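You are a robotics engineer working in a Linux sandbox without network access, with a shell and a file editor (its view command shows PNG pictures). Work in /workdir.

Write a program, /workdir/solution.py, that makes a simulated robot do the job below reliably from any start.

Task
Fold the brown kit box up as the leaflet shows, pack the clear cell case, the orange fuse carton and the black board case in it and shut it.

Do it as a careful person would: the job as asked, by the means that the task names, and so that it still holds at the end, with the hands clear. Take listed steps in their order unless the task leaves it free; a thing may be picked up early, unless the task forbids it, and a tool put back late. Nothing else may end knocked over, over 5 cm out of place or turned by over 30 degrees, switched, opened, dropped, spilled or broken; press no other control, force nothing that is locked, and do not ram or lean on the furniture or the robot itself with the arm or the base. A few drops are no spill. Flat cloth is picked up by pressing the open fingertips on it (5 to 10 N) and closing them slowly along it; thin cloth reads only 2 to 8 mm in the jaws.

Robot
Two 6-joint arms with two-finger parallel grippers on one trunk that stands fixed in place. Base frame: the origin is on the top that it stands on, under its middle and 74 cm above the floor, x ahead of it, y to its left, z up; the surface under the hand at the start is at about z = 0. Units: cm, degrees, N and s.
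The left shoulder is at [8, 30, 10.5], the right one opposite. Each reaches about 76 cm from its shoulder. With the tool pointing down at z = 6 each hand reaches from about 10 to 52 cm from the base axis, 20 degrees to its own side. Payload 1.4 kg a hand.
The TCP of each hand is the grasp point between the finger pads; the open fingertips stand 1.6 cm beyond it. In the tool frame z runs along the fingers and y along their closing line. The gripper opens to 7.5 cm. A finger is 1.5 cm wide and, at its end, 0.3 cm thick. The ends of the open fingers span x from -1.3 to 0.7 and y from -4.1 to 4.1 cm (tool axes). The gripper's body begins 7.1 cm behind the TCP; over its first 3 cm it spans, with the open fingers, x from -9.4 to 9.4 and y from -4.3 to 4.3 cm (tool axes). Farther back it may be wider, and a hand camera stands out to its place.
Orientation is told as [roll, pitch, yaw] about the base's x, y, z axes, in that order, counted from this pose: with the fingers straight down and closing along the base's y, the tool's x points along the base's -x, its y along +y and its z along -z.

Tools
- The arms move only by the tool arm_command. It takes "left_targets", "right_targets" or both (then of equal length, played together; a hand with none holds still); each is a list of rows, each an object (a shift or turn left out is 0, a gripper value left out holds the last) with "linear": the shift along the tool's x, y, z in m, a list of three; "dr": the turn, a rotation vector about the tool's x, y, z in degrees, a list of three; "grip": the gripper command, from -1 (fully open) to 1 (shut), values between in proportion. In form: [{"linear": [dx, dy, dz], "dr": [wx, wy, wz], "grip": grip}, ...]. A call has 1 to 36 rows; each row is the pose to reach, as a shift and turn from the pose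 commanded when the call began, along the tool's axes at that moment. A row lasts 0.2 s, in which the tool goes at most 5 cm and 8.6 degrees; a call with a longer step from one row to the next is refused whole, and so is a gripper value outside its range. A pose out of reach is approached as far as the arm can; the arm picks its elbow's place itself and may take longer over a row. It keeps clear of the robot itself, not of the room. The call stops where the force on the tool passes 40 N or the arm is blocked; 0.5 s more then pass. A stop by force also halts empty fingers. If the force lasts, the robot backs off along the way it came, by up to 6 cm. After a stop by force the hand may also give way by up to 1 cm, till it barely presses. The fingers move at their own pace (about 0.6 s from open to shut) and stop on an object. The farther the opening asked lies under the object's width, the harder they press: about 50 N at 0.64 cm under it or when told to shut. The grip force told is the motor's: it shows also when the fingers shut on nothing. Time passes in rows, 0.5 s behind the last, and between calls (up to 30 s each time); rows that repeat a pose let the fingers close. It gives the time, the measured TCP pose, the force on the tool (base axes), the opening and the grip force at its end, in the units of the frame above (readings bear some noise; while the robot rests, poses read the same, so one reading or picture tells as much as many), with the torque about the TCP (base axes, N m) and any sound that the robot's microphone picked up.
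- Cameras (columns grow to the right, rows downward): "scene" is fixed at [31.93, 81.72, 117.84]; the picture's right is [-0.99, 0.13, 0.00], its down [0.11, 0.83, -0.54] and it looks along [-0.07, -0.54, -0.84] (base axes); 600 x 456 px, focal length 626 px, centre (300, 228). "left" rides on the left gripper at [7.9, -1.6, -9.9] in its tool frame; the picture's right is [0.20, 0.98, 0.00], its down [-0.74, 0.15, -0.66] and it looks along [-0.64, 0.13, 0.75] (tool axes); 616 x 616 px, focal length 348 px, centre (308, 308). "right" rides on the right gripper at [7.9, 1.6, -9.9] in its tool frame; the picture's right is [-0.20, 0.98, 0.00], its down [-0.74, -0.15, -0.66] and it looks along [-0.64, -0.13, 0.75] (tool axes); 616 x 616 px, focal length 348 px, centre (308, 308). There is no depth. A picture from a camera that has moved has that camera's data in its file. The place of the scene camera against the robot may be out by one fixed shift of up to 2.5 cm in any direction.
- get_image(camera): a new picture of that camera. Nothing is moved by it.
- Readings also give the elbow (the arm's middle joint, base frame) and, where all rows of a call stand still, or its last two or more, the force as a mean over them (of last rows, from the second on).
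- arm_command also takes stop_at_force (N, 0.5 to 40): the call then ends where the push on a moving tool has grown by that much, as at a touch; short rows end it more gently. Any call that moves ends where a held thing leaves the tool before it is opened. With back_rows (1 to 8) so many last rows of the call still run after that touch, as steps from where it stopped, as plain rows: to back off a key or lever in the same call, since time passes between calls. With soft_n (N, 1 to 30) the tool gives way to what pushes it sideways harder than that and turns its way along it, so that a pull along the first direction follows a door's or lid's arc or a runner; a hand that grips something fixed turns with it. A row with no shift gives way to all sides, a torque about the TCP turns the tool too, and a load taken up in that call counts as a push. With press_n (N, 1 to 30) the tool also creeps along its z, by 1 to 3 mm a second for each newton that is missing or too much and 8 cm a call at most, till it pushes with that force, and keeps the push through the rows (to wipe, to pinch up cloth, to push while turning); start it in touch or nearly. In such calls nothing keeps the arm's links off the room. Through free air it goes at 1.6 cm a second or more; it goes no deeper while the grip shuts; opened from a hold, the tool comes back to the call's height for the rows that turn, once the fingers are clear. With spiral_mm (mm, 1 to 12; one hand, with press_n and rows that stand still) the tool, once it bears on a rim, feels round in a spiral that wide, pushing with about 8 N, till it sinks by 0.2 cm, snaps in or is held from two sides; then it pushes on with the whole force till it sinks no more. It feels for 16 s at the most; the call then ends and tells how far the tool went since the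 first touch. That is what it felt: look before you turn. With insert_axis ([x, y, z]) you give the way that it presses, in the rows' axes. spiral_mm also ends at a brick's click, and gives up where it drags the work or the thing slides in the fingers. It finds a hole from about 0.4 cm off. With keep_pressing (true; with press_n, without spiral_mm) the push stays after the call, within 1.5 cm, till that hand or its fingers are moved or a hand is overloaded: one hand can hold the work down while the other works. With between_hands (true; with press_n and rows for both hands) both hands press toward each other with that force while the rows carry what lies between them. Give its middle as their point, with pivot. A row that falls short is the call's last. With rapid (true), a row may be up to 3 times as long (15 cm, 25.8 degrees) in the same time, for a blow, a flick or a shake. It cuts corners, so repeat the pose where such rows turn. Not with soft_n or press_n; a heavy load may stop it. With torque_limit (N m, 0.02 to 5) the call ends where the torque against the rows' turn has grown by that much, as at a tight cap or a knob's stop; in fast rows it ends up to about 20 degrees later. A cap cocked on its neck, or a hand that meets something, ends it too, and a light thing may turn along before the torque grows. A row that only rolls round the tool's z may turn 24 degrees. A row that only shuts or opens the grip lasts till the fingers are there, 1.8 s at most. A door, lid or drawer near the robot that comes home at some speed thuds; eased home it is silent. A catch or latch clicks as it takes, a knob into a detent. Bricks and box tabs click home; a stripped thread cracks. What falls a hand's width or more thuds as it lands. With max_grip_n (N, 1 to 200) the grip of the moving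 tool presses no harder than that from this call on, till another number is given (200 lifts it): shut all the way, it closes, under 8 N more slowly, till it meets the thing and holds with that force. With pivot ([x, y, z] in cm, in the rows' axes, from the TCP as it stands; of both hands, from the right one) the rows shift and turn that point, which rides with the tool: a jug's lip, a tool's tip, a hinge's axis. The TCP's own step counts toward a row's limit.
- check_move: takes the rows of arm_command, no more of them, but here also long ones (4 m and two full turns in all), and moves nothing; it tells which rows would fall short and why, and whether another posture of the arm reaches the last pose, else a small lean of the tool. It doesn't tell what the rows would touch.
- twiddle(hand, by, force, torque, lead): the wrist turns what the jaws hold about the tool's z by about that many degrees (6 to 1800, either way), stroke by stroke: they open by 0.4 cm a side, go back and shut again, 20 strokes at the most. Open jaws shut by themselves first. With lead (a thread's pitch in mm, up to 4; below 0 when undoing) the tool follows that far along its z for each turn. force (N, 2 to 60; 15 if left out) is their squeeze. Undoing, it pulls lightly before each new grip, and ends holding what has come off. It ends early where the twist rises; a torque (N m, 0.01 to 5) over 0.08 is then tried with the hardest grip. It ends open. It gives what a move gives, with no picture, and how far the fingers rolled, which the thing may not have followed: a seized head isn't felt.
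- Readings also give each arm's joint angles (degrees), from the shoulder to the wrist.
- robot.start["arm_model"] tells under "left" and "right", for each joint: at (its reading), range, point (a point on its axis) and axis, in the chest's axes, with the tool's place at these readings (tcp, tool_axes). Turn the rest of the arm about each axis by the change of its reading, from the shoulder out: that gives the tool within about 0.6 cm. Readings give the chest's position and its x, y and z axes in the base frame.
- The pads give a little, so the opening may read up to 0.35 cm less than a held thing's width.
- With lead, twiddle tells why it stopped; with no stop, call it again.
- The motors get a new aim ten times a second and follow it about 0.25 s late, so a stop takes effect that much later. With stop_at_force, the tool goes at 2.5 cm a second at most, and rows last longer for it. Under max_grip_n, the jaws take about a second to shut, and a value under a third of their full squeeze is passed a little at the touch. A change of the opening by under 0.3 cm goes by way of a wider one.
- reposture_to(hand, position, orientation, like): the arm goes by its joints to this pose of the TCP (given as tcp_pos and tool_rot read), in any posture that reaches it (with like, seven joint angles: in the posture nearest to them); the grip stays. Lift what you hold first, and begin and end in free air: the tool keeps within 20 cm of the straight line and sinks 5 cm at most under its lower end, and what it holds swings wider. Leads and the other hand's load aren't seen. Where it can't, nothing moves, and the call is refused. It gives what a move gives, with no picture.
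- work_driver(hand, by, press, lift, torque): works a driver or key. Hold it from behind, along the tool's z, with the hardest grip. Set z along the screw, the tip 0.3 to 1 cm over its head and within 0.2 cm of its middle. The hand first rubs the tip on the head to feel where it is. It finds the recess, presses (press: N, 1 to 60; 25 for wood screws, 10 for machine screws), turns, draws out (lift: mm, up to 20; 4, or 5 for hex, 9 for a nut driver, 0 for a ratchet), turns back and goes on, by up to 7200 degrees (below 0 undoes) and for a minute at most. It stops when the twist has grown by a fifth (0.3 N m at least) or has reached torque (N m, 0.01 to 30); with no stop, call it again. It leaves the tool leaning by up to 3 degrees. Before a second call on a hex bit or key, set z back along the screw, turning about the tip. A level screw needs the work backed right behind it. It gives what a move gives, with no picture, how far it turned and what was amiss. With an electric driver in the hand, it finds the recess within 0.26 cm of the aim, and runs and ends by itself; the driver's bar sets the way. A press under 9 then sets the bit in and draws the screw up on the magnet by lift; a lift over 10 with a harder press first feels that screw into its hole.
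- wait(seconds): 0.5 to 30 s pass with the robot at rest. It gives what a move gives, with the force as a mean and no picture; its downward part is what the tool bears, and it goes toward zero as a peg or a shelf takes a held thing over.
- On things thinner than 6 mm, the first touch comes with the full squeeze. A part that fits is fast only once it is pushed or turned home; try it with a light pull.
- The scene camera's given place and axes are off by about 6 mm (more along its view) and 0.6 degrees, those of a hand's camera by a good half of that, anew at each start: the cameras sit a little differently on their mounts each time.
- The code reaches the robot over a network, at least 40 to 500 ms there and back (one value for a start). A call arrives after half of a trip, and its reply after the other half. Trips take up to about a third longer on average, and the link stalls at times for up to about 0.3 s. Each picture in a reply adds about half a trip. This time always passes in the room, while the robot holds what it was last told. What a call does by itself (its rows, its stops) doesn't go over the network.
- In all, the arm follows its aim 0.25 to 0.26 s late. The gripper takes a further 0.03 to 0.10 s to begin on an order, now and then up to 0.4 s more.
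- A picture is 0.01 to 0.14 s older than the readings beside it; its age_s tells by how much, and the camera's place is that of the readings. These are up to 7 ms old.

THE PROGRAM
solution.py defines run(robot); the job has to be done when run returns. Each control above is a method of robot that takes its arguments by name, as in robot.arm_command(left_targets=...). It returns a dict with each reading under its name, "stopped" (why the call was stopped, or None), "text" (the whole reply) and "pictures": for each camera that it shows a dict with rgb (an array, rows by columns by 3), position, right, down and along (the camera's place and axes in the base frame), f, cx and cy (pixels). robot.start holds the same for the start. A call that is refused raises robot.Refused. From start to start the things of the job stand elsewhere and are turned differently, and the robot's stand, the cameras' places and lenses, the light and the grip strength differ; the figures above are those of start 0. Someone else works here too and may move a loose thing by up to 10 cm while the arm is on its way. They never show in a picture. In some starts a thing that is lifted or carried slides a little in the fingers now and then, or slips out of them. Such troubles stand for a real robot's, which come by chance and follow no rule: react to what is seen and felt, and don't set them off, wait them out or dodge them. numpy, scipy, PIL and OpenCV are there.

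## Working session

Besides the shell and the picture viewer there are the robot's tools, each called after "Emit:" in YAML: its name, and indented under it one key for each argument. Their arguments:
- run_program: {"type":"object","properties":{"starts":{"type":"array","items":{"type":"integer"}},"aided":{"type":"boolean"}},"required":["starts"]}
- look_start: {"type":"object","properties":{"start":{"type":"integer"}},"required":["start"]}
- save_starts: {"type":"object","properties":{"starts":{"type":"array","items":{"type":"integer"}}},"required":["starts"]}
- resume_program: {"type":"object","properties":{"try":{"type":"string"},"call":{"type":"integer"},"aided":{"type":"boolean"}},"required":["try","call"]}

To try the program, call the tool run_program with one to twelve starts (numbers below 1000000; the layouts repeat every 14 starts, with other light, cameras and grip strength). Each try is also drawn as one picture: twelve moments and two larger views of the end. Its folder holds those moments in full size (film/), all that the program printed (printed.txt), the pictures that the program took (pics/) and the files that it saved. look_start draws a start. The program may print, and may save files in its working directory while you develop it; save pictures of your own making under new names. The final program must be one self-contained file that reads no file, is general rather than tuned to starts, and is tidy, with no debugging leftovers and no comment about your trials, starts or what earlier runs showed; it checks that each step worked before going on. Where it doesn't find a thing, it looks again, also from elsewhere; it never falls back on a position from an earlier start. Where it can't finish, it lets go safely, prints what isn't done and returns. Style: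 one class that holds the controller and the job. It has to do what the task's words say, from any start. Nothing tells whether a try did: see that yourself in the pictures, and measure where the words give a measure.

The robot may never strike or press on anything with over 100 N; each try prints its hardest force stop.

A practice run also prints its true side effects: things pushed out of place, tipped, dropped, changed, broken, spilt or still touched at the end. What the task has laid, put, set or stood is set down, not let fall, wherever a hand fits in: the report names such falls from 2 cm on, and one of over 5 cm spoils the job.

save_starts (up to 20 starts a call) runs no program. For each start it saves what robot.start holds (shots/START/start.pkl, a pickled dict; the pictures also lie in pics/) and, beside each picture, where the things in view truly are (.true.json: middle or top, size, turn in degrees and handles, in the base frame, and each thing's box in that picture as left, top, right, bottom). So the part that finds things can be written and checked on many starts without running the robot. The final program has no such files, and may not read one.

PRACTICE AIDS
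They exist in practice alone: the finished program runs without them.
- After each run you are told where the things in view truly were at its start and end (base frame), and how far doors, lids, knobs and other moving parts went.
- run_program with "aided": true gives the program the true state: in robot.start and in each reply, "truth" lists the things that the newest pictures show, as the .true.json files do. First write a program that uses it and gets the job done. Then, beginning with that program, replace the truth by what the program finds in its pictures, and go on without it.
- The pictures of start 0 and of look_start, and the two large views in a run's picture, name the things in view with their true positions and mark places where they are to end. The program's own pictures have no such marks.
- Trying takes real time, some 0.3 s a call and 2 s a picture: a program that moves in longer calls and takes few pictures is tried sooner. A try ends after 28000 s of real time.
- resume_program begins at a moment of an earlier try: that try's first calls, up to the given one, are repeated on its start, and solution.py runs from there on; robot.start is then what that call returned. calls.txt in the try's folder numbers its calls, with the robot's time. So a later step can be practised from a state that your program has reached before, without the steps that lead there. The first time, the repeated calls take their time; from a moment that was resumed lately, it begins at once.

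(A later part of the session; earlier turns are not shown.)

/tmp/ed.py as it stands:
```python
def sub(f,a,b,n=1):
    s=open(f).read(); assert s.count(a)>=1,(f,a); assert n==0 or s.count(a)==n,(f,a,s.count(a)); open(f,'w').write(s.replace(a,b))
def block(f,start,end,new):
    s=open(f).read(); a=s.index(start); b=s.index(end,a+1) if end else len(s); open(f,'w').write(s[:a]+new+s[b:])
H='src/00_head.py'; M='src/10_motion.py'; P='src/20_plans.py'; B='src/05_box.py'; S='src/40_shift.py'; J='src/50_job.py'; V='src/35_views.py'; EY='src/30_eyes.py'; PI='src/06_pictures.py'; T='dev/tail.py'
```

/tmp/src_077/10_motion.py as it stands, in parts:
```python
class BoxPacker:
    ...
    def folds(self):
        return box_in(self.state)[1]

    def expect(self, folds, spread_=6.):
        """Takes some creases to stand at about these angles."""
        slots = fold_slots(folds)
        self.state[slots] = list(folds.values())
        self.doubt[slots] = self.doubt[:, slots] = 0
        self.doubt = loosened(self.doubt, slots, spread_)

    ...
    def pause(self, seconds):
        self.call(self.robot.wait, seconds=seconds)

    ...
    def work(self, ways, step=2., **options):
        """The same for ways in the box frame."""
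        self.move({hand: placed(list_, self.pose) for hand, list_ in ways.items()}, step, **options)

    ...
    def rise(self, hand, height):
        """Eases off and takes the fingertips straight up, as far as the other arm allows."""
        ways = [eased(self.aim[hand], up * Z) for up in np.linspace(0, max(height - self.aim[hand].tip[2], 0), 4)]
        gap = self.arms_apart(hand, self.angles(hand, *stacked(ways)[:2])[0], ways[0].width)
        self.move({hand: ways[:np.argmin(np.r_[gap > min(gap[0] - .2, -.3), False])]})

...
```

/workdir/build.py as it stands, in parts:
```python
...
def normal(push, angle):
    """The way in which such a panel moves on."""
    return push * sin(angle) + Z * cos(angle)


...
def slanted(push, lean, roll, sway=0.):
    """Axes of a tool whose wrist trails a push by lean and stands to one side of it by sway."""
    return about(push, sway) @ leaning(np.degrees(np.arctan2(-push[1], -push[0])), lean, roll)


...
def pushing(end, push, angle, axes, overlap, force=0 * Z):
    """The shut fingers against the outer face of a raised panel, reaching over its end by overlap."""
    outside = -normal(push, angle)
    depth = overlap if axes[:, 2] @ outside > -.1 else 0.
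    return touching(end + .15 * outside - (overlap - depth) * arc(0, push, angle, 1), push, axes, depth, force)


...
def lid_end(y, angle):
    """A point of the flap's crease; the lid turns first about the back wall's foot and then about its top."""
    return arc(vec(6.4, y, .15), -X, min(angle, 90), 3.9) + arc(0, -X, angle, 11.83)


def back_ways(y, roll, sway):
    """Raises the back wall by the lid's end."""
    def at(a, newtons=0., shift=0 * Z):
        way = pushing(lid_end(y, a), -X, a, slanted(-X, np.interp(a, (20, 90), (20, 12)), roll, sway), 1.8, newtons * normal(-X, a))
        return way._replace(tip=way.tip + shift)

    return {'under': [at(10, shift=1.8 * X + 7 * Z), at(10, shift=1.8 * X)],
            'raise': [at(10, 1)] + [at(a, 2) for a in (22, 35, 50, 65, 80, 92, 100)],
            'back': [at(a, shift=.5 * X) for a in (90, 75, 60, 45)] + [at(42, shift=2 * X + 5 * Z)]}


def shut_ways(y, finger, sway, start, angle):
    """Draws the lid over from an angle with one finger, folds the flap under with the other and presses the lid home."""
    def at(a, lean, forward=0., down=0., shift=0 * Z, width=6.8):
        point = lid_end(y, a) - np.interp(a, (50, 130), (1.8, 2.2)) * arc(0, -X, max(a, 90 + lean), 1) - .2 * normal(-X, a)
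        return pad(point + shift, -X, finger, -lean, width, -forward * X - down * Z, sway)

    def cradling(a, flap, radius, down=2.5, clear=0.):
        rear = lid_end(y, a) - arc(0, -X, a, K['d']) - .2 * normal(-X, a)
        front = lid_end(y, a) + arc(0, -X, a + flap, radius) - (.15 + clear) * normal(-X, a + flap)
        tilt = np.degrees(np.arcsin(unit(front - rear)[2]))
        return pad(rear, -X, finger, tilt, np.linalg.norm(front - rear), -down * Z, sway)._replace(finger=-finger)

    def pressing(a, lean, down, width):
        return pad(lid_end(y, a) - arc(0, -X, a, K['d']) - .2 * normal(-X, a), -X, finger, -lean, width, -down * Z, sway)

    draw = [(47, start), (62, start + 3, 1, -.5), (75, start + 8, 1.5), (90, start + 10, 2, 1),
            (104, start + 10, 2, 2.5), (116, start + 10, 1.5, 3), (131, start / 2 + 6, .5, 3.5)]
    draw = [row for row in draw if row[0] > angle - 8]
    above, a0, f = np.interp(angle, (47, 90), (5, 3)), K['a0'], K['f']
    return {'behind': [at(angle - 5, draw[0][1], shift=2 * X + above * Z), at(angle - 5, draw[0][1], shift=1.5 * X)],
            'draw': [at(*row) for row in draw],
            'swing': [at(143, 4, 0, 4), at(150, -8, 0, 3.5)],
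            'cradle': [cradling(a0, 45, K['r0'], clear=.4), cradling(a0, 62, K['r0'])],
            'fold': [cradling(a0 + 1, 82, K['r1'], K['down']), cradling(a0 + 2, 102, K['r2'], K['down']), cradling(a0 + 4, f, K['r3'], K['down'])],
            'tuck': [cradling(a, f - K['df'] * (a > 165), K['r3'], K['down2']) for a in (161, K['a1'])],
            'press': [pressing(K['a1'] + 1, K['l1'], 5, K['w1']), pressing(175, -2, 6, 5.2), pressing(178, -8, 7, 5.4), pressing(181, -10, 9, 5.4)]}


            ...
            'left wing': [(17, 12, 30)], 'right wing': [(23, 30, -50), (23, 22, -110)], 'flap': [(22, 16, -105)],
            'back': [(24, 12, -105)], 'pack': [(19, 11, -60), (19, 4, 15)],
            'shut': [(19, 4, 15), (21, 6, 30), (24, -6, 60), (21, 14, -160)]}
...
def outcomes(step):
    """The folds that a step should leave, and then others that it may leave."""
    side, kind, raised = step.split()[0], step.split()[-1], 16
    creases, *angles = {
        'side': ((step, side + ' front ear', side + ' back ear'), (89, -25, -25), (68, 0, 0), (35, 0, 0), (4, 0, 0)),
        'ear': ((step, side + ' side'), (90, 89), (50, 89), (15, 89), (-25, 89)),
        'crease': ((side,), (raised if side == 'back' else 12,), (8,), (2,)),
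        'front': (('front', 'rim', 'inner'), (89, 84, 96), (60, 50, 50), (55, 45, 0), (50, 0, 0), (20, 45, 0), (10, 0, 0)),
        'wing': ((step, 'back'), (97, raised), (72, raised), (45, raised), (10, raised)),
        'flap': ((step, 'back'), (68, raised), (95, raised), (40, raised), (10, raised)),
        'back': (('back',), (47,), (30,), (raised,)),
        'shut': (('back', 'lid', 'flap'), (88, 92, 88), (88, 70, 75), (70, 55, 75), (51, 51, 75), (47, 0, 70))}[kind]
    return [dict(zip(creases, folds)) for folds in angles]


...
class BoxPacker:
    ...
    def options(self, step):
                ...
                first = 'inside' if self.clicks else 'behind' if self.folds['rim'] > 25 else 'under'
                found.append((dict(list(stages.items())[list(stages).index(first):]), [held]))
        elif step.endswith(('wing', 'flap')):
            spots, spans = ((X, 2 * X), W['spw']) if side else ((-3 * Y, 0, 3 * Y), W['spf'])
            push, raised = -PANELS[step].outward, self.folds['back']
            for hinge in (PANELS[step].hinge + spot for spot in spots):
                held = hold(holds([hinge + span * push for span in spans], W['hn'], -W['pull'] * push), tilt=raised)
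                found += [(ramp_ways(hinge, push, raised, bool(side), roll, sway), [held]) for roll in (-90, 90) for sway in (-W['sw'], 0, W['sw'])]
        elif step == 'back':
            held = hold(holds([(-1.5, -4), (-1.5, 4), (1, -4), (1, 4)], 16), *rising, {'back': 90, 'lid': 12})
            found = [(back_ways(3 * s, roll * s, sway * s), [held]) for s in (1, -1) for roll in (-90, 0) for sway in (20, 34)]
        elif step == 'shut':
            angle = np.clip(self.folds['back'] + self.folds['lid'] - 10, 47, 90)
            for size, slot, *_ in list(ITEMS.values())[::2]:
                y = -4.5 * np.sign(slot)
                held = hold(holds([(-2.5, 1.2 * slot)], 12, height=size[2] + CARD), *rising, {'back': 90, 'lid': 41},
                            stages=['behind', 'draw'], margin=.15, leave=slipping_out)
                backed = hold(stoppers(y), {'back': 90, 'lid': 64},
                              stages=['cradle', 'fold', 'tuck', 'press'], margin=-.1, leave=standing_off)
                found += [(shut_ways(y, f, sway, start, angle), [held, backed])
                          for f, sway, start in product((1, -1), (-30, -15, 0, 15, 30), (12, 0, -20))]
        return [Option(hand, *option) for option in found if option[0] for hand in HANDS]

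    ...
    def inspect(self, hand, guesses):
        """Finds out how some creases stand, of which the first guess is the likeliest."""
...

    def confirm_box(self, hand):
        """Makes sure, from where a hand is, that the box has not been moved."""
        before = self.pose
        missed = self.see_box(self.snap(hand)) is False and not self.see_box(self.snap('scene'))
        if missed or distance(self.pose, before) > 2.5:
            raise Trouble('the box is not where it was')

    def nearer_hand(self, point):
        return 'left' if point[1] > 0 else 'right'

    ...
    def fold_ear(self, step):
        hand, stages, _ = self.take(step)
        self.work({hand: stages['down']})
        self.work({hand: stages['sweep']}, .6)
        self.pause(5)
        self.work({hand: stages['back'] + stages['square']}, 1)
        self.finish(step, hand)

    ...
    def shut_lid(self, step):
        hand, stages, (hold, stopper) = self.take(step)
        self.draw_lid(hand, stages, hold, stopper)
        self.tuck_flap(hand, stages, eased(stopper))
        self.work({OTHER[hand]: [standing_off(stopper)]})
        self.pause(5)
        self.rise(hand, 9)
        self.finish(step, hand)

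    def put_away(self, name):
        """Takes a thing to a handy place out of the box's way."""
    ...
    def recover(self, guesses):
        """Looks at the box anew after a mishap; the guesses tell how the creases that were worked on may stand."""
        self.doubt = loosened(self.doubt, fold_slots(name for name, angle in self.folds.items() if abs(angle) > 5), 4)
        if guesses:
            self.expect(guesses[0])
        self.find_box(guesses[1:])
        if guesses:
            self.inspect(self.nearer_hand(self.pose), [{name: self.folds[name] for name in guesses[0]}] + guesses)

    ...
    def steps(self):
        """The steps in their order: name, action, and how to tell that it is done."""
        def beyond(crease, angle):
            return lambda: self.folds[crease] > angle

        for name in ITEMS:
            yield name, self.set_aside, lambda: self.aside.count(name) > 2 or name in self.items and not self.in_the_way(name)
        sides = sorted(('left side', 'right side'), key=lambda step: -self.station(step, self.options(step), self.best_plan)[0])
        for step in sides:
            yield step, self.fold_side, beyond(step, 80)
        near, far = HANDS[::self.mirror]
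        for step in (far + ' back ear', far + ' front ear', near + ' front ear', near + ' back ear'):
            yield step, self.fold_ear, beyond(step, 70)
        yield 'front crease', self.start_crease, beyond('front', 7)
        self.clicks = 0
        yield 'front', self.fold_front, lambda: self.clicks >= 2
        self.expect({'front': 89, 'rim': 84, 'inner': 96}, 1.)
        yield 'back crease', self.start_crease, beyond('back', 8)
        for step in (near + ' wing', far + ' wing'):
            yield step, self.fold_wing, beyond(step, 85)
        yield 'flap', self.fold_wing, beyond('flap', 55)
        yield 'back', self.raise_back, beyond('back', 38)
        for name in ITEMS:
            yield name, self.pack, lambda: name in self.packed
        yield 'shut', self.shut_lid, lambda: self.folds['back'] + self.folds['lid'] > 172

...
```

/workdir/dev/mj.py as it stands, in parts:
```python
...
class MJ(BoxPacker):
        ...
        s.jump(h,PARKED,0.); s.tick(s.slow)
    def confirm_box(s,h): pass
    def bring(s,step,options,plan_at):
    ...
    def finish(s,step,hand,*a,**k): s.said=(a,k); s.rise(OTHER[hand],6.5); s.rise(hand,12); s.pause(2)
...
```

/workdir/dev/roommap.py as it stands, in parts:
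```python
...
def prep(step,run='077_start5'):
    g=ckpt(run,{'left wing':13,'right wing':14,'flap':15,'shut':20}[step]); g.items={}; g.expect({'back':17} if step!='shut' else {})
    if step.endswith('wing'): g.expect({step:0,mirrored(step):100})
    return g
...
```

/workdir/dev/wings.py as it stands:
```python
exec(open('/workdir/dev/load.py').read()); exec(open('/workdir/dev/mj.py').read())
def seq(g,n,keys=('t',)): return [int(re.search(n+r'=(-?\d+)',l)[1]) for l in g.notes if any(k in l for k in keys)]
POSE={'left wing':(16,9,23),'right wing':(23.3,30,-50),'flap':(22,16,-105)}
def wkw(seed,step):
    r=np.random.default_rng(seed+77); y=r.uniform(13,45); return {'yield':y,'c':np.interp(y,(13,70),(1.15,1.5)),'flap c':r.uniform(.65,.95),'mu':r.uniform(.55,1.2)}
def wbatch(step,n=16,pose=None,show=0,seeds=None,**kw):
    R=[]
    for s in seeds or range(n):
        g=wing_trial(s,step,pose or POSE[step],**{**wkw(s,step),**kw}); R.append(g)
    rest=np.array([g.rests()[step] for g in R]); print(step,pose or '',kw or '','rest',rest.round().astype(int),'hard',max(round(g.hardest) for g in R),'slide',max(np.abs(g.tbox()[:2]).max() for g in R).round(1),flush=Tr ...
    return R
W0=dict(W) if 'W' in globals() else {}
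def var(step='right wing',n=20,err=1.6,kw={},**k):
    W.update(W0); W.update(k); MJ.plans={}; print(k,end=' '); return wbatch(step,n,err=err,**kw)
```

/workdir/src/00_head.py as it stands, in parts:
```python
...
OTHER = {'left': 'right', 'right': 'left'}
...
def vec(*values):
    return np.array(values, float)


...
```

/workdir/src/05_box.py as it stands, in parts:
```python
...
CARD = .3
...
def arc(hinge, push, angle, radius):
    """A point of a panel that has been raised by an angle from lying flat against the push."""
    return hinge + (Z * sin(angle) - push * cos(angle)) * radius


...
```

```bash
cd /workdir; sed -i "s/^CASES=.*/CASES=[('left wing',(16,9,0)),('right wing',(23.3,30,-50)),('left wing',(17,0,30)),('right wing',(22,21,-40))]/" dev/opt_wing.py
OMP_NUM_THREADS=1 OPENBLAS_NUM_THREADS=1 nohup python3 dev/opt_wing.py > /tmp/optw.txt 2>&1 &
sleep 25; cat /tmp/optw.txt;  sed -n '/def fit_box/,/def see_box/p' src/30_eyes.py; sed -n '/def expect/,/^$/p;/def loosen/,/^$/p' src/*.py
```

```text
left wing (16, 9, 0) 1.44 left (array([18.3,  8.7,  0.1]), -90, 10) [18.3  0.2  0.3]
right wing (23.3, 30, -50) 1.68 right (array([19.3, -8.7,  0.1]), 90, 0) [19.3 -0.2  0.3]
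left wing (17, 0, 30) 1.54 left (array([18.3,  8.7,  0.1]), -90, 10) [18.3  0.2  0.3]
right wing (22, 21, -40) 1.68 right (array([18.3, -8.7,  0.1]), 90, -10) [18.3 -0.2  0.3]
    def fit_box(self, view, start, doubt):
        """Draws the box's outline on to the edges in a picture, and with it all else that is unsure."""
        change, after, reach = 0 * start, doubt, 70
        for _ in range(9):
            eye, box = self.eye(view, start + change), box_in(start + change)
            outline = outline_of(eye, view.sorts.shape, *box)
            if len(outline.points) < 8:
                return Fit(start, doubt, 0, 0)
            rates, noises = self.outline_rates(view, eye, outline, *box), blur_of(eye, outline)
            limits = np.minimum(3 * np.sqrt(np.sum(rates @ doubt * rates, 1)), reach) + 2 * noises + 1
            offsets = edge_offsets(view, outline, int(limits.max())) - .2 - .04 * eye.lens[0] / outline.depths
            near = np.abs(offsets) < limits
            rates, noises, misses = rates[near], noises[near], offsets[near] + rates[near] @ change
            for _ in range(4):
                scale = np.maximum(noises, limits[near] / 6)
                spreads = scale * np.hypot(1, (misses - rates @ change) / scale / 1.5) * np.sqrt(1 + len(misses) / 25)
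                change, after = corrected(doubt, rates, misses, spreads)
            if reach < 1:
                break
            reach = min(reach, limits.max()) * .55 - 1
        margin = outline.normals * (3 + .15 * eye.lens[0] / outline.depths)[:, None]
        inside, outside = (pick(view.sorts, outline.pixels + s * margin) for s in (-1, 1))
        return Fit(start + change, after, np.sum((inside == BROWN) & (outside == TABLE)),
                   np.sum((inside == outside) & np.isin(inside, (BROWN, TABLE))))

    def fit_guesses(self, view, pose, spread_, guesses):
        """The best fit near a pose, with the folds as they are believed to be or as in one of some guesses."""
        fits = []
        for folds in ({}, *guesses):
            start = self.state.copy()
            start[SLOTS['pose']], start[fold_slots(folds)] = pose, list(folds.values())
            fit = self.fit_box(view, start, loosened(self.doubt, SLOTS['pose'], spread_))
            fits.append((fit.right - fit.wrong - 6 * bool(folds), fit))
        return max(fits, key=lambda rated: rated[0])[1]

    def accept(self, view, fit):
        self.believe(fit.state, fit.doubt)
        if view.camera == 'scene':
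            self.doubt = loosened(self.doubt, SLOTS['pose'], vec(.3, .3, .6))

    def see_box(self, view, guesses=()):
def loosened(doubt, slots, spread_):
    """A covariance in which some values have become unsure by so much more."""
    doubt, slots = doubt.copy(), np.arange(len(doubt))[slots]
    doubt[slots, slots] += np.square(spread_)
    return doubt

    def expect(self, folds, spread_=6.):
        """Takes some creases to stand at about these angles."""
        slots = fold_slots(folds)
        self.state[slots] = list(folds.values())
        self.doubt[slots] = self.doubt[:, slots] = 0
        self.doubt = loosened(self.doubt, slots, spread_)

    def loosen(self, spread_):
        """Takes the box to have been moved a little."""
        raised = fold_slots(name for name, angle in self.folds.items() if abs(angle) > 5)
        self.doubt = loosened(loosened(self.doubt, SLOTS['pose'], spread_), raised, 1.5)
```

```bash
cd /workdir; ls /tmp/*leaf* /workdir/*leaf* 2>/dev/null; cat /tmp/optw.txt | tail -n +5
```

```text
--
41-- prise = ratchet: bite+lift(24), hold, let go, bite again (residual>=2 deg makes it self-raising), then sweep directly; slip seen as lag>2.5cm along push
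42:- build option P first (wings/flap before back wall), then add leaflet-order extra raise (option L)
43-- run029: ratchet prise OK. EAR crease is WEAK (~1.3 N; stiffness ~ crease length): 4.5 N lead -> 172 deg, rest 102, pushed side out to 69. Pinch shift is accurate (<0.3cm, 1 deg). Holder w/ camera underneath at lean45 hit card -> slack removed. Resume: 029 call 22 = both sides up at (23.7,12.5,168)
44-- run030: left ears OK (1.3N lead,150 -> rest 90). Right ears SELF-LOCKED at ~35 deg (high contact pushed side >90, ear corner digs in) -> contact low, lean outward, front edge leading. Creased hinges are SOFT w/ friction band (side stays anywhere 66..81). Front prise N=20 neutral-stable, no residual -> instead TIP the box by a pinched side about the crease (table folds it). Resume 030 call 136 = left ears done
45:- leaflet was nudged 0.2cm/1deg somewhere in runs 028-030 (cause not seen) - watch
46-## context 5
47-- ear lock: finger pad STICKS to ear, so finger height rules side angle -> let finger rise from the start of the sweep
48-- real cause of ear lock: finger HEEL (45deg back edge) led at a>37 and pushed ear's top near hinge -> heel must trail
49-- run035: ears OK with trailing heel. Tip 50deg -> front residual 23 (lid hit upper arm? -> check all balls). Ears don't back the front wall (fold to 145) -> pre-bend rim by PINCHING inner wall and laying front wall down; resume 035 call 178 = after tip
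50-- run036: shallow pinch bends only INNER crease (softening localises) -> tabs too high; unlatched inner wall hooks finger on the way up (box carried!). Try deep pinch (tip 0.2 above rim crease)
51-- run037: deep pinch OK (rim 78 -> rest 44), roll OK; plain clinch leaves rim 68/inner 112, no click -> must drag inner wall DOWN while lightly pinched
--
86-- run073: shut OK again (y=-4.5, stopper 5N -> flap 130; use 3.5 N; 'held thing left the tool' stop can fire -> just continue). PLAN: preferred station per step (repeatable). NEXT: vision
87:- scene camera place varies a lot PER START (shots 14..27,36..38,51,52,66 saved); hand cam true mount varies -> fingertip pixels. Vision plan: ground class maps (free/paper/other), leaflet template, table rect, IEKF on silhouettes by ray casting; near hand calibrates first, blank to centre, then both
88-## context 10 (from 02:05)
89-- vision core written (06_pictures, 07_state, 30_eyes): blank found 34/34; calibration on run004 ok; new cal puts tips 0.25 HIGHER than cal9 (recipes tuned with cal9) -> check contact z in first runs
90:- map_table/find_leaflet/see_item written & ok on start scenes (/tmp/c8.py). Station scans: /tmp/scan11.py (union of obstacles), view with /tmp/sh.py /tmp/scan11_a.pkl
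91-## context 11 (from 03:02)
92-- writing 35_views.py (lookouts/study/survey), 50_job.py (executors), dev/sim.py (synthetic renderer dry run). Mirror anchors when blank starts at y<0.
93-## ctx12 03:50
94-- front done by clicks>=2; set_aside list; dev/dryall.sh K... runs dry runs (2 at a time). First real aided batch of the full program follows.
95-- run 075 (aided, full program, 12 starts): 7 got to 2nd wing (failed there), 'out of reach' in left front ear; 6, 10, 13 failed in sides. logs runs/075_startK/log.txt
96-## ctx13 (from 04:19)
/tmp/leaf.png
```

View /tmp/leaf.png

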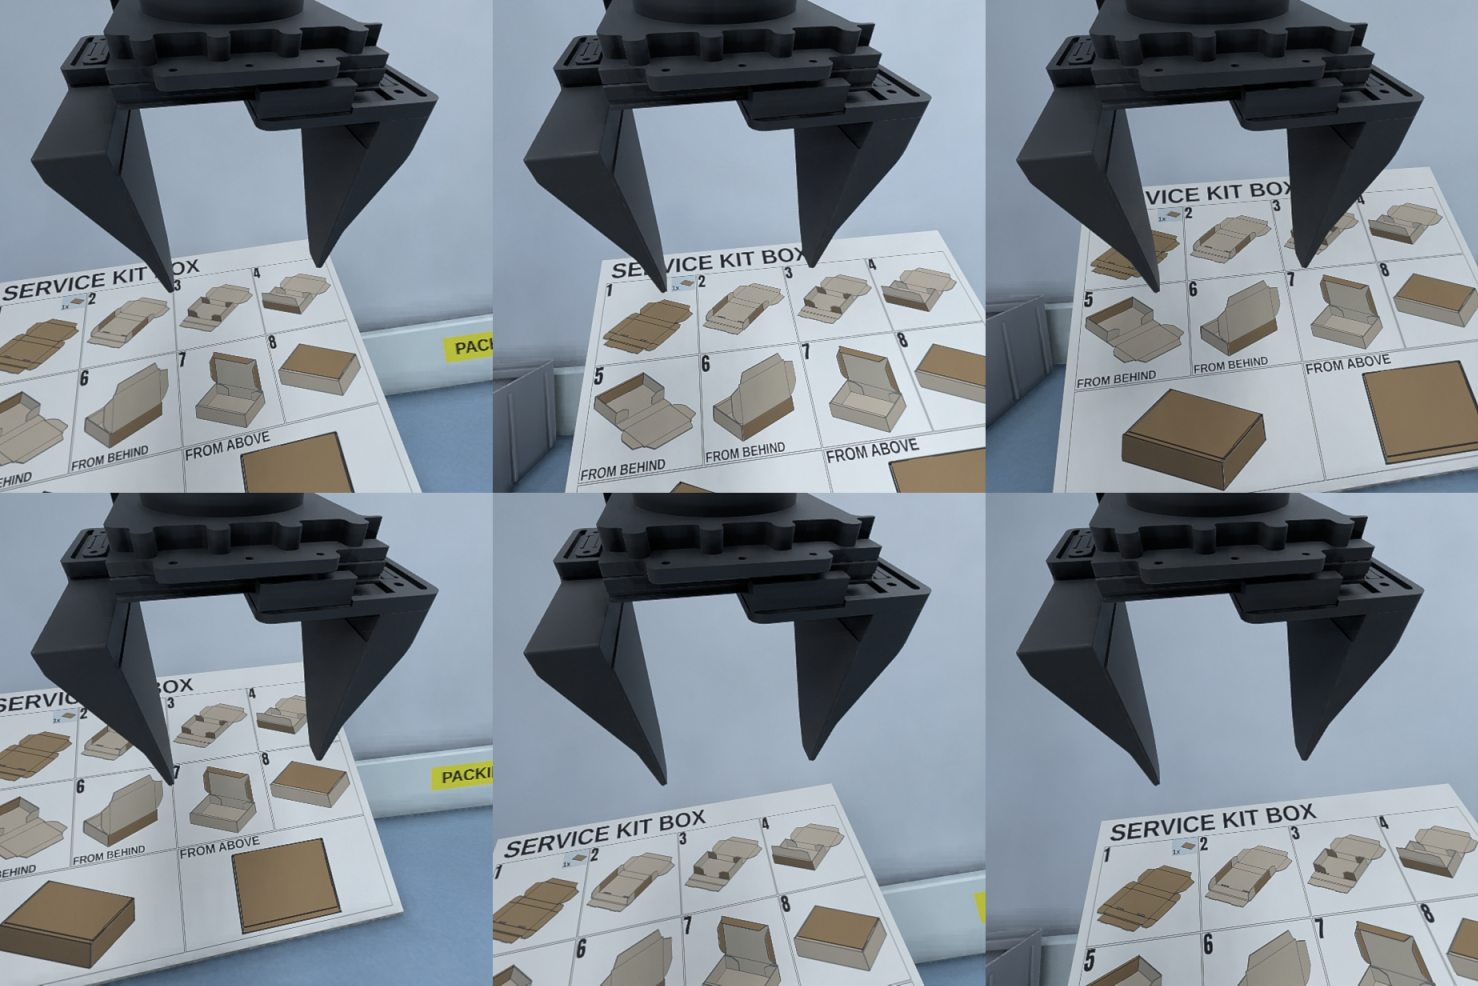

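```bash
cd /workdir; grep -n "aside" src/*.py dev/*.py | cut -c1-170; grep -h "SAW back" runs/077_start*/log.txt | cut -c1-60 | head -40; cat /tmp/optw.txt | tail -n +5
```

```text
src/10_motion.py:17:        self.blocks, self.items, self.aside, self.packed = [], {}, [], []
src/50_job.py:196:    def set_aside(self, name):
src/50_job.py:199:        self.aside.append(name)
src/50_job.py:273:            yield name, self.set_aside, lambda: self.aside.count(name) > 2 or name in self.items and not self.in_the_way(name)
dev/tail.py:116:KEEP='state doubt sent wanted trailing unsettled tints table blocks items aside packed mirror clicks count'.split()
#483 t880 SAW back 14/15±1.2 | 
#713 t1288 SAW back 48/46±0.5 | 
#466 t976 SAW back 18/19±1.2 | 
#834 t1689 SAW back 47/47±0.4 | 
#1002 t2029 SAW back 90/87±1.4 lid 89/96±1.4 flap 88/84±6.2 
#428 t904 SAW back 20/20±0.5 | 
#648 t1325 SAW back 48/47±0.8 | 
#807 t1673 SAW back 100/87±1.2 lid 76/92±1.0 flap 76/87±6.1 
#495 t957 SAW back 19/19±1.3 | 
#517 t934 SAW back 21/20±0.5 | 
#713 t1269 SAW back 48/46±0.5 | 
#839 t1491 SAW back 50/50±1.1 lid 32/32±1.2 flap 70/64±4.3 |
#895 t1616 SAW back 85/86±1.3 lid 93/91±1.5 flap 88/88±6.2 |
#457 t891 SAW back 21/18±0.9 | 
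#474 t935 SAW back 19/20±0.7 | 
#873 t1654 SAW back 47/47±0.4 | 
#1052 t2027 SAW back 55/53±1.6 lid 54/55±1.6 flap 75/82±4.3 
#1099 t2125 SAW back 52/47±2.1 lid 45/50±2.0 flap 75/89±6.2 
#1159 t2257 SAW back 95/45±0.6 lid 73/50±0.7 flap 75/89±6.1 
#1221 t2385 SAW back 77/41±0.6 lid 88/44±0.6 flap 76/89±6.1 
#504 t973 SAW back 18/20±1.3 | 
#816 t1551 SAW back 48/46±0.5 | 
#1091 t2064 SAW back 49/30±1.7 lid 54/68±1.7 flap 74/108±2.2
#1150 t2179 SAW back 52/52±1.2 lid 51/50±1.4 flap 86/84±1.4 
#1212 t2305 SAW back 35/51±3.7 lid -9/54±5.0 flap 70/87±6.2 
#1321 t2544 SAW back 62/22±3.6 lid 60/59±3.7 flap 73/87±6.0 
#477 t911 SAW back 16/17±1.4 | 
#776 t1457 SAW back 47/47±0.4 | 
#919 t1738 SAW back 87/87±0.8 lid 91/93±0.9 flap 88/86±6.2 |
#484 t998 SAW back 19/20±1.8 | 
#794 t1577 SAW back 47/47±0.5 | 
#1009 t2012 SAW back 56/52±1.2 lid 51/54±1.5 flap 75/20±6.2 
#1053 t2114 SAW back 53/53±1.4 lid 59/59±1.4 flap 75/35±6.1 
#1098 t2220 SAW back 56/53±2.5 lid 57/59±2.7 flap 71/-5±3.8 
#487 t1035 SAW back 19/20±1.4 | 
#733 t1539 SAW back 47/47±0.4 | 
#874 t1855 SAW back 38/33±2.3 lid 17/23±3.0 flap 70/67±2.4 |
#948 t2023 SAW back 42/31±1.5 lid 57/52±1.5 flap 74/75±6.0 |
#993 t2127 SAW back 53/52±1.2 lid 54/55±1.3 flap 89/88±1.5 |
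#1039 t2232 SAW back 53/43±1.0 lid 39/48±1.0 flap 75/89±6.2 
```

```bash
cd /workdir; cat > /tmp/e3.py <<'E'
exec(open('/tmp/ed.py').read())
block(B,'def back_ways','def shut_ways','''def back_ways(y, roll, sway, first):
    """Raises the back wall by the lid's end. The first time it is laid back, for the wings to be folded on the table."""
    def at(a, newtons=0., shift=0 * Z):
        axes = slanted(-X, np.interp(a, (20, 90), (20, 12)), roll, sway)
        way = pushing(lid_end(y, a) + arc(0, -X, a, 3.02 * first), -X, a, axes, 1.8, newtons * normal(-X, a))
        return way._replace(tip=way.tip + shift)

    def on_top(a):
        return at(45)._replace(tip=arc(vec(6.4, y, CARD), -X, a, 16.8), force=-normal(-X, a))

    stages = {'under': [at(10, shift=1.8 * X + 7 * Z), at(10, shift=1.8 * X)],
              'raise': [at(10, 1)] + [at(a, 2) for a in (22, 35, 50, 65, 80, 92, 100)],
              'back': [at(a, shift=.5 * X) for a in (90, 75, 60, 45)] + [at(42, shift=2 * X + 5 * Z)]}
    return {**stages, 'lay': [on_top(a) for a in (55, 38, 20, 4)], 'off': [on_top(30)]} if first else stages


''')
sub(B,"""        'back': (('back',), (47,), (30,), (raised,)),
""","""        'back': (('back',), (raised,), (30,), (45,)),
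        'lid': (('back',), (47,), (30,), (raised,)),
""")
sub(B,"""            'back': [(24, 12, -105)], 'pack'""","""            'lid': [(24, 12, -105)], 'back': [(24, -12, 105)], 'pack'""")
sub(P,"""        elif step == 'back':""","""        elif step in ('back', 'lid'):""")
sub(P,"""found = [(back_ways(3 * s, roll * s, sway * s), [held]) for s in (1, -1) for roll in (-90, 0) for sway in (20, 34)]""",
"""found = [(back_ways(3 * s, roll * s, sway * s, step == 'back'), [held])
                     for s in (1, -1) for roll in (-90, 0) for sway in (20, 34)]""")
sub(J,"""        self.pause(5)
        self.work({hand: stages['back']}, 1.5)
""","""        self.pause(.5 if 'lay' in stages else 5)
        self.work({hand: stages['back']}, 1.5)
        if 'lay' in stages:
            self.work({hand: stages['lay']}, 1.2)
            self.pause(5)
            self.work({hand: stages['off']}, 1.5)
""")
sub(J,"""        self.expect(guesses[0])
        self.rise(OTHER""","""        self.made.append(step)
        self.expect(guesses[0])
        self.rise(OTHER""")
sub(J,"self.aside.append(name)","self.made.append(name)")
sub(J,"self.aside.count(name)","self.made.count(name)")
sub(M,"self.items, self.aside, self.packed","self.items, self.made, self.packed")
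sub(J,"""        for step in (near + ' wing', far + ' wing'):""","""        yield 'back', self.raise_back, lambda: 'back' in self.made and self.folds['back'] < 25
        for step in (near + ' wing', far + ' wing'):""")
sub(J,"yield 'back', self.raise_back, beyond('back', 38)","yield 'lid', self.raise_back, beyond('back', 38)")
E
python3 /tmp/e3.py; sed -i "s/items aside packed/items made packed/" dev/tail.py; sed -i "s/{'left wing':13,/{'back':13,'lid':16,'left wing':13,/" dev/roommap.py; sed -n 1,30p src/10_motion.py; OMP_NUM_THREADS=1 OPENBLAS_NUM_THREADS=1 python3 dev/roommap.py back;  cat /tmp/optw.txt | tail -n +5
```

```text
class BoxPacker:
    """Moves the two arms, looks through the cameras and does the job."""

    def __init__(self, robot):
        self.robot, self.readings, self.clicks = robot, robot.start, 0
        self.random = np.random.default_rng(0)
        self.state, self.doubt = USUAL.copy(), np.diag(UNSURE ** 2)
        self.errors = {camera: self.state[SLOTS[camera]] for camera in (*HANDS, 'scene')}
        self.sent = {hand: self.read_angles(hand) for hand in HANDS}       # the joint aims that the robot has
        self.wanted = dict(self.sent)                                      # the joint angles that they are to bring
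        self.aim = {hand: self.here(hand) for hand in HANDS}               # the same as ways
        self.trailing = {hand: np.zeros(6) for hand in HANDS}
        self.unsettled = set(HANDS)
        self.tints, self.last_views, self.views = {}, {}, []
        self.table = np.full(GROUND.shape[:2], 9.)                         # cm inside the table's edge
        self.blocks, self.items, self.made, self.packed = [], {}, [], []
        self.begun = False                                                 # whether the present step has touched the card
        self.mirror = 1                                                    # -1 where the table is free on the right

    @property
    def pose(self):
        return box_in(self.state)[0]

    @pose.setter
    def pose(self, pose):
        self.state[SLOTS['pose']] = pose

    @property
    def folds(self):
back 2251 poses; worker ok 926 ; full ok share 0.71 → 654
(32,12,-140:1.9) (34,15,-140:1.9) (30,6,-130:1.4) (28,12,-130:1.9) (28,15,-130:1.9) (28,6,-120:1.0) (30,9,-100:1.6) (28,15,-100:1.6) (28,6,-90:1.5) (26,6,-80:1.6) (20,15,-80:1.7) (24,21,-80:1.6) (22,24,-80:1.1) (24,24,-80:1.1) (24,9,-70:1.7) (20,9,-70:1.2) (20,12,-70:1.3) (18,3,-60:1.3) (20,6,-60:1.2) (18,9,-60:1.0) (24,21,-60:1.6) (16,6,-50:0.9) (20,15,-50:1.0) (22,21,-50:0.9) (14,12,-30:1.0) (14,0,20:1.3) (16,3,30:1.7) (18,-15,40:1.1) (16,-15,40:1.3) (16,-9,40:1.2) (18,6,40:1.7) (14,6,40:1.1) (26,9,40:1.4) (14,9,40:1.1) (14,-12,50:1.3) (16,-12,50:1.3) (18,-3,50:1.4) (22,0,50:1.7) (20,3,50:1.7) (18,3,50:1.7) (28,6,50:1.7) (18,6,50:1.7) (24,6,50:1.7) (16,12,50:1.3) (22,-18,60:1.6) (22,-15,60:1.7) (18,-9,60:1.3) (20,-9,60:1.7) (26,0,60:1.7) (16,6,60:1.7) (28,9,60:1.7) (22,9,60:1.7) (34,12,60:1.6) (18,12,60:1.7) (28,12,60:1.7) (30,15,60:1.5) (24,15,60:1.7) (22,15,60:1.7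) (26,-24,70:1.7) (26,-21,70:1.7) (24,-21,70:1.7) (20,-12,70:1.7) (22,-6,70:1.7) (22,-3,70:1.5) (26,0,70:1.7) (20,3,70:1.7) (26,3,70:1.7) (28,6,70:1.7) (30,9,70:1.7) (32,12,70:1.7) (32,18,70:1.3) (22,-15,80:1.6) (22,-12,80:1.7) (18,-12,80:1.2) (30,3,80:1.7) (26,6,80:1.7) (28,9,80:1.7) (24,15,80:1.5) (26,15,80:1.7) (34,15,80:1.7) (30,15,80:1.7) (34,18,80:1.7) (24,18,80:1.7) (34,24,80:1.0) (28,-21,90:1.7) (26,-21,90:1.7) (24,-18,90:1.8) (22,-15,90:1.8) (24,-12,90:1.8) (26,-9,90:1.7) (28,-6,90:1.2) (26,12,90:1.7) (28,12,90:1.7) (32,15,90:1.7) (34,15,90:1.8) (28,21,90:1.7) (24,-12,100:1.8) (28,-9,100:1.8) (30,-6,100:1.7) (34,12,100:1.0) (28,27,100:1.7) (26,27,100:1.5) (26,-9,110:1.7) (32,21,110:1.7) (34,24,120:1.6) (26,-18,130:1.7) (28,-9,130:1.9) (30,-21,140:1.9) (34,-18,140:1.9) (32,-18,140:1.9) (30,-15,140:1.9) (32,-12,140:1.9) (32,-9,140:1.9)
20.314751386642456
```

```bash
cd /workdir; sed -i "s/'back': \[(24, -12, 105)\]/'back': [(20, 3, 65)]/" src/05_box.py; for k in 1 5 6 7 9 10 12 8; do echo "== $k"; sed -n '/STEP 20/,$p' runs/077_start$k/log.txt | grep -E "SAW|see |search|LET GO" | cut -c1-130 | grep -B3 "SAW" | grep -v "^--"; done; cat /tmp/optw.txt | tail -n +5
```

```text
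== 1
#966 t1952   see right True 101 1 d [-0.1 -0.  -0. ] err [-1.   0.   0.9] 
#971 t1962   see left True 134 3 d [ 0.1 -0.  -0.3] err [-0.9  0.   0.6] 
#1001 t2029   see left True 177 0 d [ 0.5  0.4 -3.1] err [-0.9 -0.   0.5] {'back': 90, 'lid': 89, 'flap': 88}
#1002 t2029 SAW back 90/87±1.4 lid 89/96±1.4 flap 88/84±6.2 | 
== 5
#881 t1658   see right True 66 0 d [-0.1 -0.   0. ] err [-0.4 -0.2  0. ] 
#887 t1669   see left True 151 2 d [ 0.   0.1 -0.1] err [-0.4 -0.1 -0.1] 
#918 t1738   see left True 197 6 d [ 0.6  0.4 -2.9] err [-0.2 -0.1  1. ] {'back': 87, 'lid': 91, 'flap': 88}
#919 t1738 SAW back 87/87±0.8 lid 91/93±0.9 flap 88/86±6.2 | back=87
== 6
#975 t1940   see left True 63 1 d [-0.1  0.  -0. ] err [-0.2 -0.1 -1.7] 
#1004 t2002   see left True 136 8 d [0.2 0.1 1.7] err [ 0.  -0.1 -1. ] {'back': 57, 'lid': 51, 'flap': 75}
#1008 t2012   see left True 156 31 d [-0.1  0.1  0.1] err [-0.1 -0.  -0.9] {'back': 56, 'lid': 51, 'flap': 75}
#1009 t2012 SAW back 56/52±1.2 lid 51/54±1.5 flap 75/20±6.2 | LBE=88 back=52 lid=54 flap=20
#1019 t2048   see left True 140 21 d [-0.3  0.  -0.8] err [-0.3 -0.  -1.7] 
#1049 t2109   see left True 188 7 d [-0.2  0.2  2.9] err [-0.2  0.  -0.8] {'back': 52, 'lid': 61, 'flap': 75}
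#1052 t2114   see left True 100 0 d [-0.1  0.  -0.2] err [-0.3  0.1 -1. ] {'back': 53, 'lid': 59, 'flap': 75}
#1053 t2114 SAW back 53/53±1.4 lid 59/59±1.4 flap 75/35±6.1 | LBE=90 back=53 RBE=91 RW=104 lid=59 flap=35 LW=103 box[ 15.8   0.  -
#1092 t2212   see left False 76 115 d [0. 0. 0.] err [  3.6  -2.2 -39.2] {'back': 88, 'lid': 92, 'flap': 88}
#1095 t2216   see left False 49 99 d [0. 0. 0.] err [  3.6  -2.2 -39.2] {'back': 88, 'lid': 92, 'flap': 88}
#1097 t2220   search scene True [11.4  1.7 27.9] err [-0.5 -0.6  0.9]
#1098 t2220 SAW back 56/53±2.5 lid 57/59±2.7 flap 71/-5±3.8 | LBE=89 lid=59 box[11.9  2.3 27. ]
== 7
#866 t1840   see right False 2 152 d [0. 0. 0.] err [ 6.8 -4.  55.1] {'back': 88, 'lid': 92, 'flap': 88}
#869 t1845   see right False 3 87 d [0. 0. 0.] err [ 8.7 -5.6 64.1] {'back': 88, 'lid': 92, 'flap': 88}
#873 t1855   search scene True [ 12.7  13.6 -32.3] err [-0.6 -1.   1.7]
#874 t1855 SAW back 38/33±2.3 lid 17/23±3.0 flap 70/67±2.4 | back=33 lid=23 flap=67 box[ 13.3  14.6 -34. ]
#913 t1941   see left True 206 0 d [ 0.1  0.  -0.1] err [-0.8 -0.1 -0.2] 
#943 t2010   see left True 90 0 d [ 0.   0.3 -0.4] err [-1.2 -0.   0.4] {'back': 49, 'lid': 49, 'flap': 73}
#947 t2023   see left True 98 40 d [ 0.1 -0.1  0.1] err [-1.1 -0.2  0.6] {'back': 42, 'lid': 57, 'flap': 74}
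#948 t2023 SAW back 42/31±1.5 lid 57/52±1.5 flap 74/75±6.0 | back=31 lid=52 flap=75 RBE=88
#978 t2095 LET GO Trouble('stopped in row 7 (left hand): the force on the tool passed its limit at 40 N (the readings are from aft
#989 t2120   search scene True [  21.9   13.8 -164.4] err [-0.9 -0.5 -0.4]
#992 t2127   see left True 96 10 d [0.2 0.6 0.3] err [-0.7  0.1 -0.1] {'back': 53, 'lid': 54, 'flap': 89}
#993 t2127 SAW back 53/52±1.2 lid 54/55±1.3 flap 89/88±1.5 | LW=93 back=52 lid=55 flap=88 box[  22.8   14.3 -164. ]
#1002 t2149   see left True 217 0 d [0. 0. 0.] err [-0.7  0.  -0.1] 
#1034 t2221   see left True 72 0 d [  4.9   0.8 -12.3] err [-1.4  0.3  0.6] {'back': 54, 'lid': 37, 'flap': 75}
#1038 t2232   see left True 53 6 d [ 0.2 -0.2 -0.3] err [-1.2  0.1  0.3] {'back': 53, 'lid': 39, 'flap': 75}
#1039 t2232 SAW back 53/43±1.0 lid 39/48±1.0 flap 75/89±6.2 | back=43 lid=48 flap=89 RBE=87 box[  28.4   14.9 -177. ]
#1061 t2282   see left True 313 3 d [-0.  -0.   0.1] err [-0.9 -0.1  0.6] 
#1091 t2349   see left True 171 7 d [ -0.9  -0.5 -11.9] err [-0.9  1.3  0.7] {'back': 79, 'lid': 66, 'flap': 75}
#1095 t2358   see left True 158 41 d [ 0.3 -1.2 -0.2] err [-0.6  0.1  0.5] {'back': 52, 'lid': 50, 'flap': 80}
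#1096 t2358 SAW back 52/52±1.2 lid 50/58±1.4 flap 80/89±2.1 | back=52 lid=58 box[  21.2   12.2 -172. ]
#1105 t2380   see left True 206 30 d [ 0.1  0.  -0.1] err [-0.6  0.1  0.1] 
#1138 t2455   see left True 54 0 d [  5.7  -0.1 -11.2] err [-0.7  0.  -0.1] {'back': 47, 'lid': 52, 'flap': 75}
#1143 t2469   see left True 82 0 d [-0.   0.   0.2] err [-0.7  0.   0.2] {'back': 47, 'lid': 53, 'flap': 75}
#1144 t2469 SAW back 47/47±2.5 lid 53/53±3.1 flap 75/90±6.2 | back=47 lid=53 flap=90 box[ 26.9  12.2 177. ]
== 9
#872 t1674   see scene True 42 8 d [ 0.   0.  -0.1] err [0.4 0.  0.1] 
#902 t1738   see right True 114 23 d [ 3.  -1.2 14.8] err [ 0.5 -0.1 -0. ] {'back': 84, 'lid': 73, 'flap': 75}
#905 t1743   see right True 215 6 d [-0.1  0.  -0.2] err [ 0.4 -0.1  0.8] {'back': 51, 'lid': 52, 'flap': 76}
#906 t1743 SAW back 51/52±1.3 lid 52/51±1.2 flap 76/40±6.0 | back=52 lid=51 flap=40 box[22.  3. 28.]
#977 t1892   see right False 8 97 d [0. 0. 0.] err [  7.5  -4.8 -29.6] {'back': 88, 'lid': 92, 'flap': 88}
#980 t1897   see right False 43 123 d [0. 0. 0.] err [  7.6  -4.7 -29.6] {'back': 88, 'lid': 92, 'flap': 88}
#982 t1901   search scene True [ 15.2  -9.4 200.1] err [ 1.6 -0.3 11.1]
#983 t1901 SAW back 63/74±2.8 lid 60/54±3.4 flap 74/41±4.9 | LBE=88 back=74 lid=54 flap=41 box[  13.6   -9.1 -171. ]
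#1041 t2051   see scene True 77 13 d [-1.  -1.  -0.6] err [-0.2 -0.9  0. ] 
#1071 t2117   see left True 65 27 d [0.2 0.4 3.2] err [ 0.3 -0.7  2.3] {'back': 54, 'lid': 52, 'flap': 75}
#1074 t2124   see left True 145 26 d [-0.2  1.2 -1. ] err [0.1 0.5 1.2] {'back': 54, 'lid': 52, 'flap': 75}
#1075 t2124 SAW back 54/52±0.9 lid 52/54±1.1 flap 75/25±6.2 | back=52 lid=54 flap=25
#1106 t2200   see right True 99 5 d [-0.1 -0.1  0.2] err [ 0.3 -0.2  0.9] 
#1134 t2258   see right True 139 0 d [-0.2  0.2 11.4] err [ 0.5 -0.   0.3] {'back': 73, 'lid': 66, 'flap': 75}
#1137 t2262   see right True 224 4 d [ 0. -0. -0.] err [ 0.5 -0.   0.3] {'back': 53, 'lid': 51, 'flap': 75}
#1138 t2262 SAW back 53/52±1.2 lid 51/54±1.2 flap 75/27±6.2 | back=52 lid=54 flap=27 RBE=89 box[19.6 -2.5  4. ]
== 10
#775 t1608   see right True 120 0 d [-0.   0.1  0.1] err [-0.9 -0.4 -1. ] 
#803 t1670   see right True 190 6 d [-0.6 -0.3 -4.9] err [-0.3 -0.6 -0.9] {'back': 99, 'lid': 77, 'flap': 75}
#806 t1673   see right True 184 12 d [-0.1 -0.  -0. ] err [-0.4 -0.6 -1. ] {'back': 100, 'lid': 76, 'flap': 76}
#807 t1673 SAW back 100/87±1.2 lid 76/92±1.0 flap 76/87±6.1 | back=87
== 12
#831 t1476   search scene True [19.6  7.5 31.6] err [0.1 0.  1.6]
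#835 t1485   see left True 61 0 d [-0.3 -0.1 -0.6] err [-0.1 -0.   1.1] {'back': 52, 'lid': 30, 'flap': 70}
#838 t1491   see left True 106 3 d [-0.1  0.1 -0.3] err [-0.2  0.1  0.7] {'back': 50, 'lid': 32, 'flap': 70}
#839 t1491 SAW back 50/50±1.1 lid 32/32±1.2 flap 70/64±4.3 | back=50 RBE=88 lid=32 box[19.5  7.5 30. ]
#856 t1533   see left True 50 1 d [-0.1  0.1 -0.1] err [-0.   0.   0.5] 
#862 t1543   see right True 86 0 d [-0.  -0.  -0.1] err [-0.   0.   0.4] 
#894 t1616   see right True 78 0 d [-0.8 -0.4 -1.5] err [ 0.1 -0.   1.9] {'back': 85, 'lid': 93, 'flap': 88}
#895 t1616 SAW back 85/86±1.3 lid 93/91±1.5 flap 88/88±6.2 | back=86 LBE=89 lid=91
== 8sed: can't read runs/077_start8/log.txt: No such file or directory
```

```bash
cd /workdir; cat > /tmp/e4.py <<'E'
exec(open('/tmp/ed.py').read())
sub(V,'''    def confirm_box(self, hand):''','''    def inspect_again(self, hand, guesses):
        self.inspect(hand, [{name: self.folds[name] for name in guesses[0]}] + guesses)

    def confirm_box(self, hand):''')
sub(J,"self.inspect(self.nearer_hand(self.pose), [{name: self.folds[name] for name in guesses[0]}] + guesses)","self.inspect_again(self.nearer_hand(self.pose), guesses)")
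sub(J,'''        self.rise(hand, 9)
        self.finish(step, hand)
''','''        self.rise(hand, 9)
        self.finish(step, hand)
        self.inspect_again(OTHER[hand], outcomes(step))
''')
sub(P,"(-30, -15, 0, 15, 30), (12, 0, -20))","(-16, 0, 16), (12, 0, -20))")
E
python3 /tmp/e4.py; sed -i "s/    def confirm_box(s,h): pass/    def confirm_box(s,h): pass\n    def inspect_again(s,*a): pass/" dev/mj.py;  OMP_NUM_THREADS=1 OPENBLAS_NUM_THREADS=1 python3 dev/roommap.py shut;  cat /tmp/optw.txt | tail -n +5
```

```text
shut 4080 poses; worker ok 3835 ; full ok share 0.01 → 48
(26,0,-180:1.1) (24,-9,170:1.2)
42.94171643257141
0 score 0.588 [0.74, 0.44, 0.66, 0.51] miss 0.04 {'l0': 46.0, 'l1': 28.0, 'l2': 8.0, 'o0': 1.7, 'o1': 1.2, 'o2': 0.9, 'ld': 8.0, 's1': 0.6, 'm1': 13.0, 'n2': 5.5, 'e': 52.0} t [-1.2 -1.1  2.5 -0.9 -1.4  0.7 -2.3  0.5  2.8  3.3  0. ]
```

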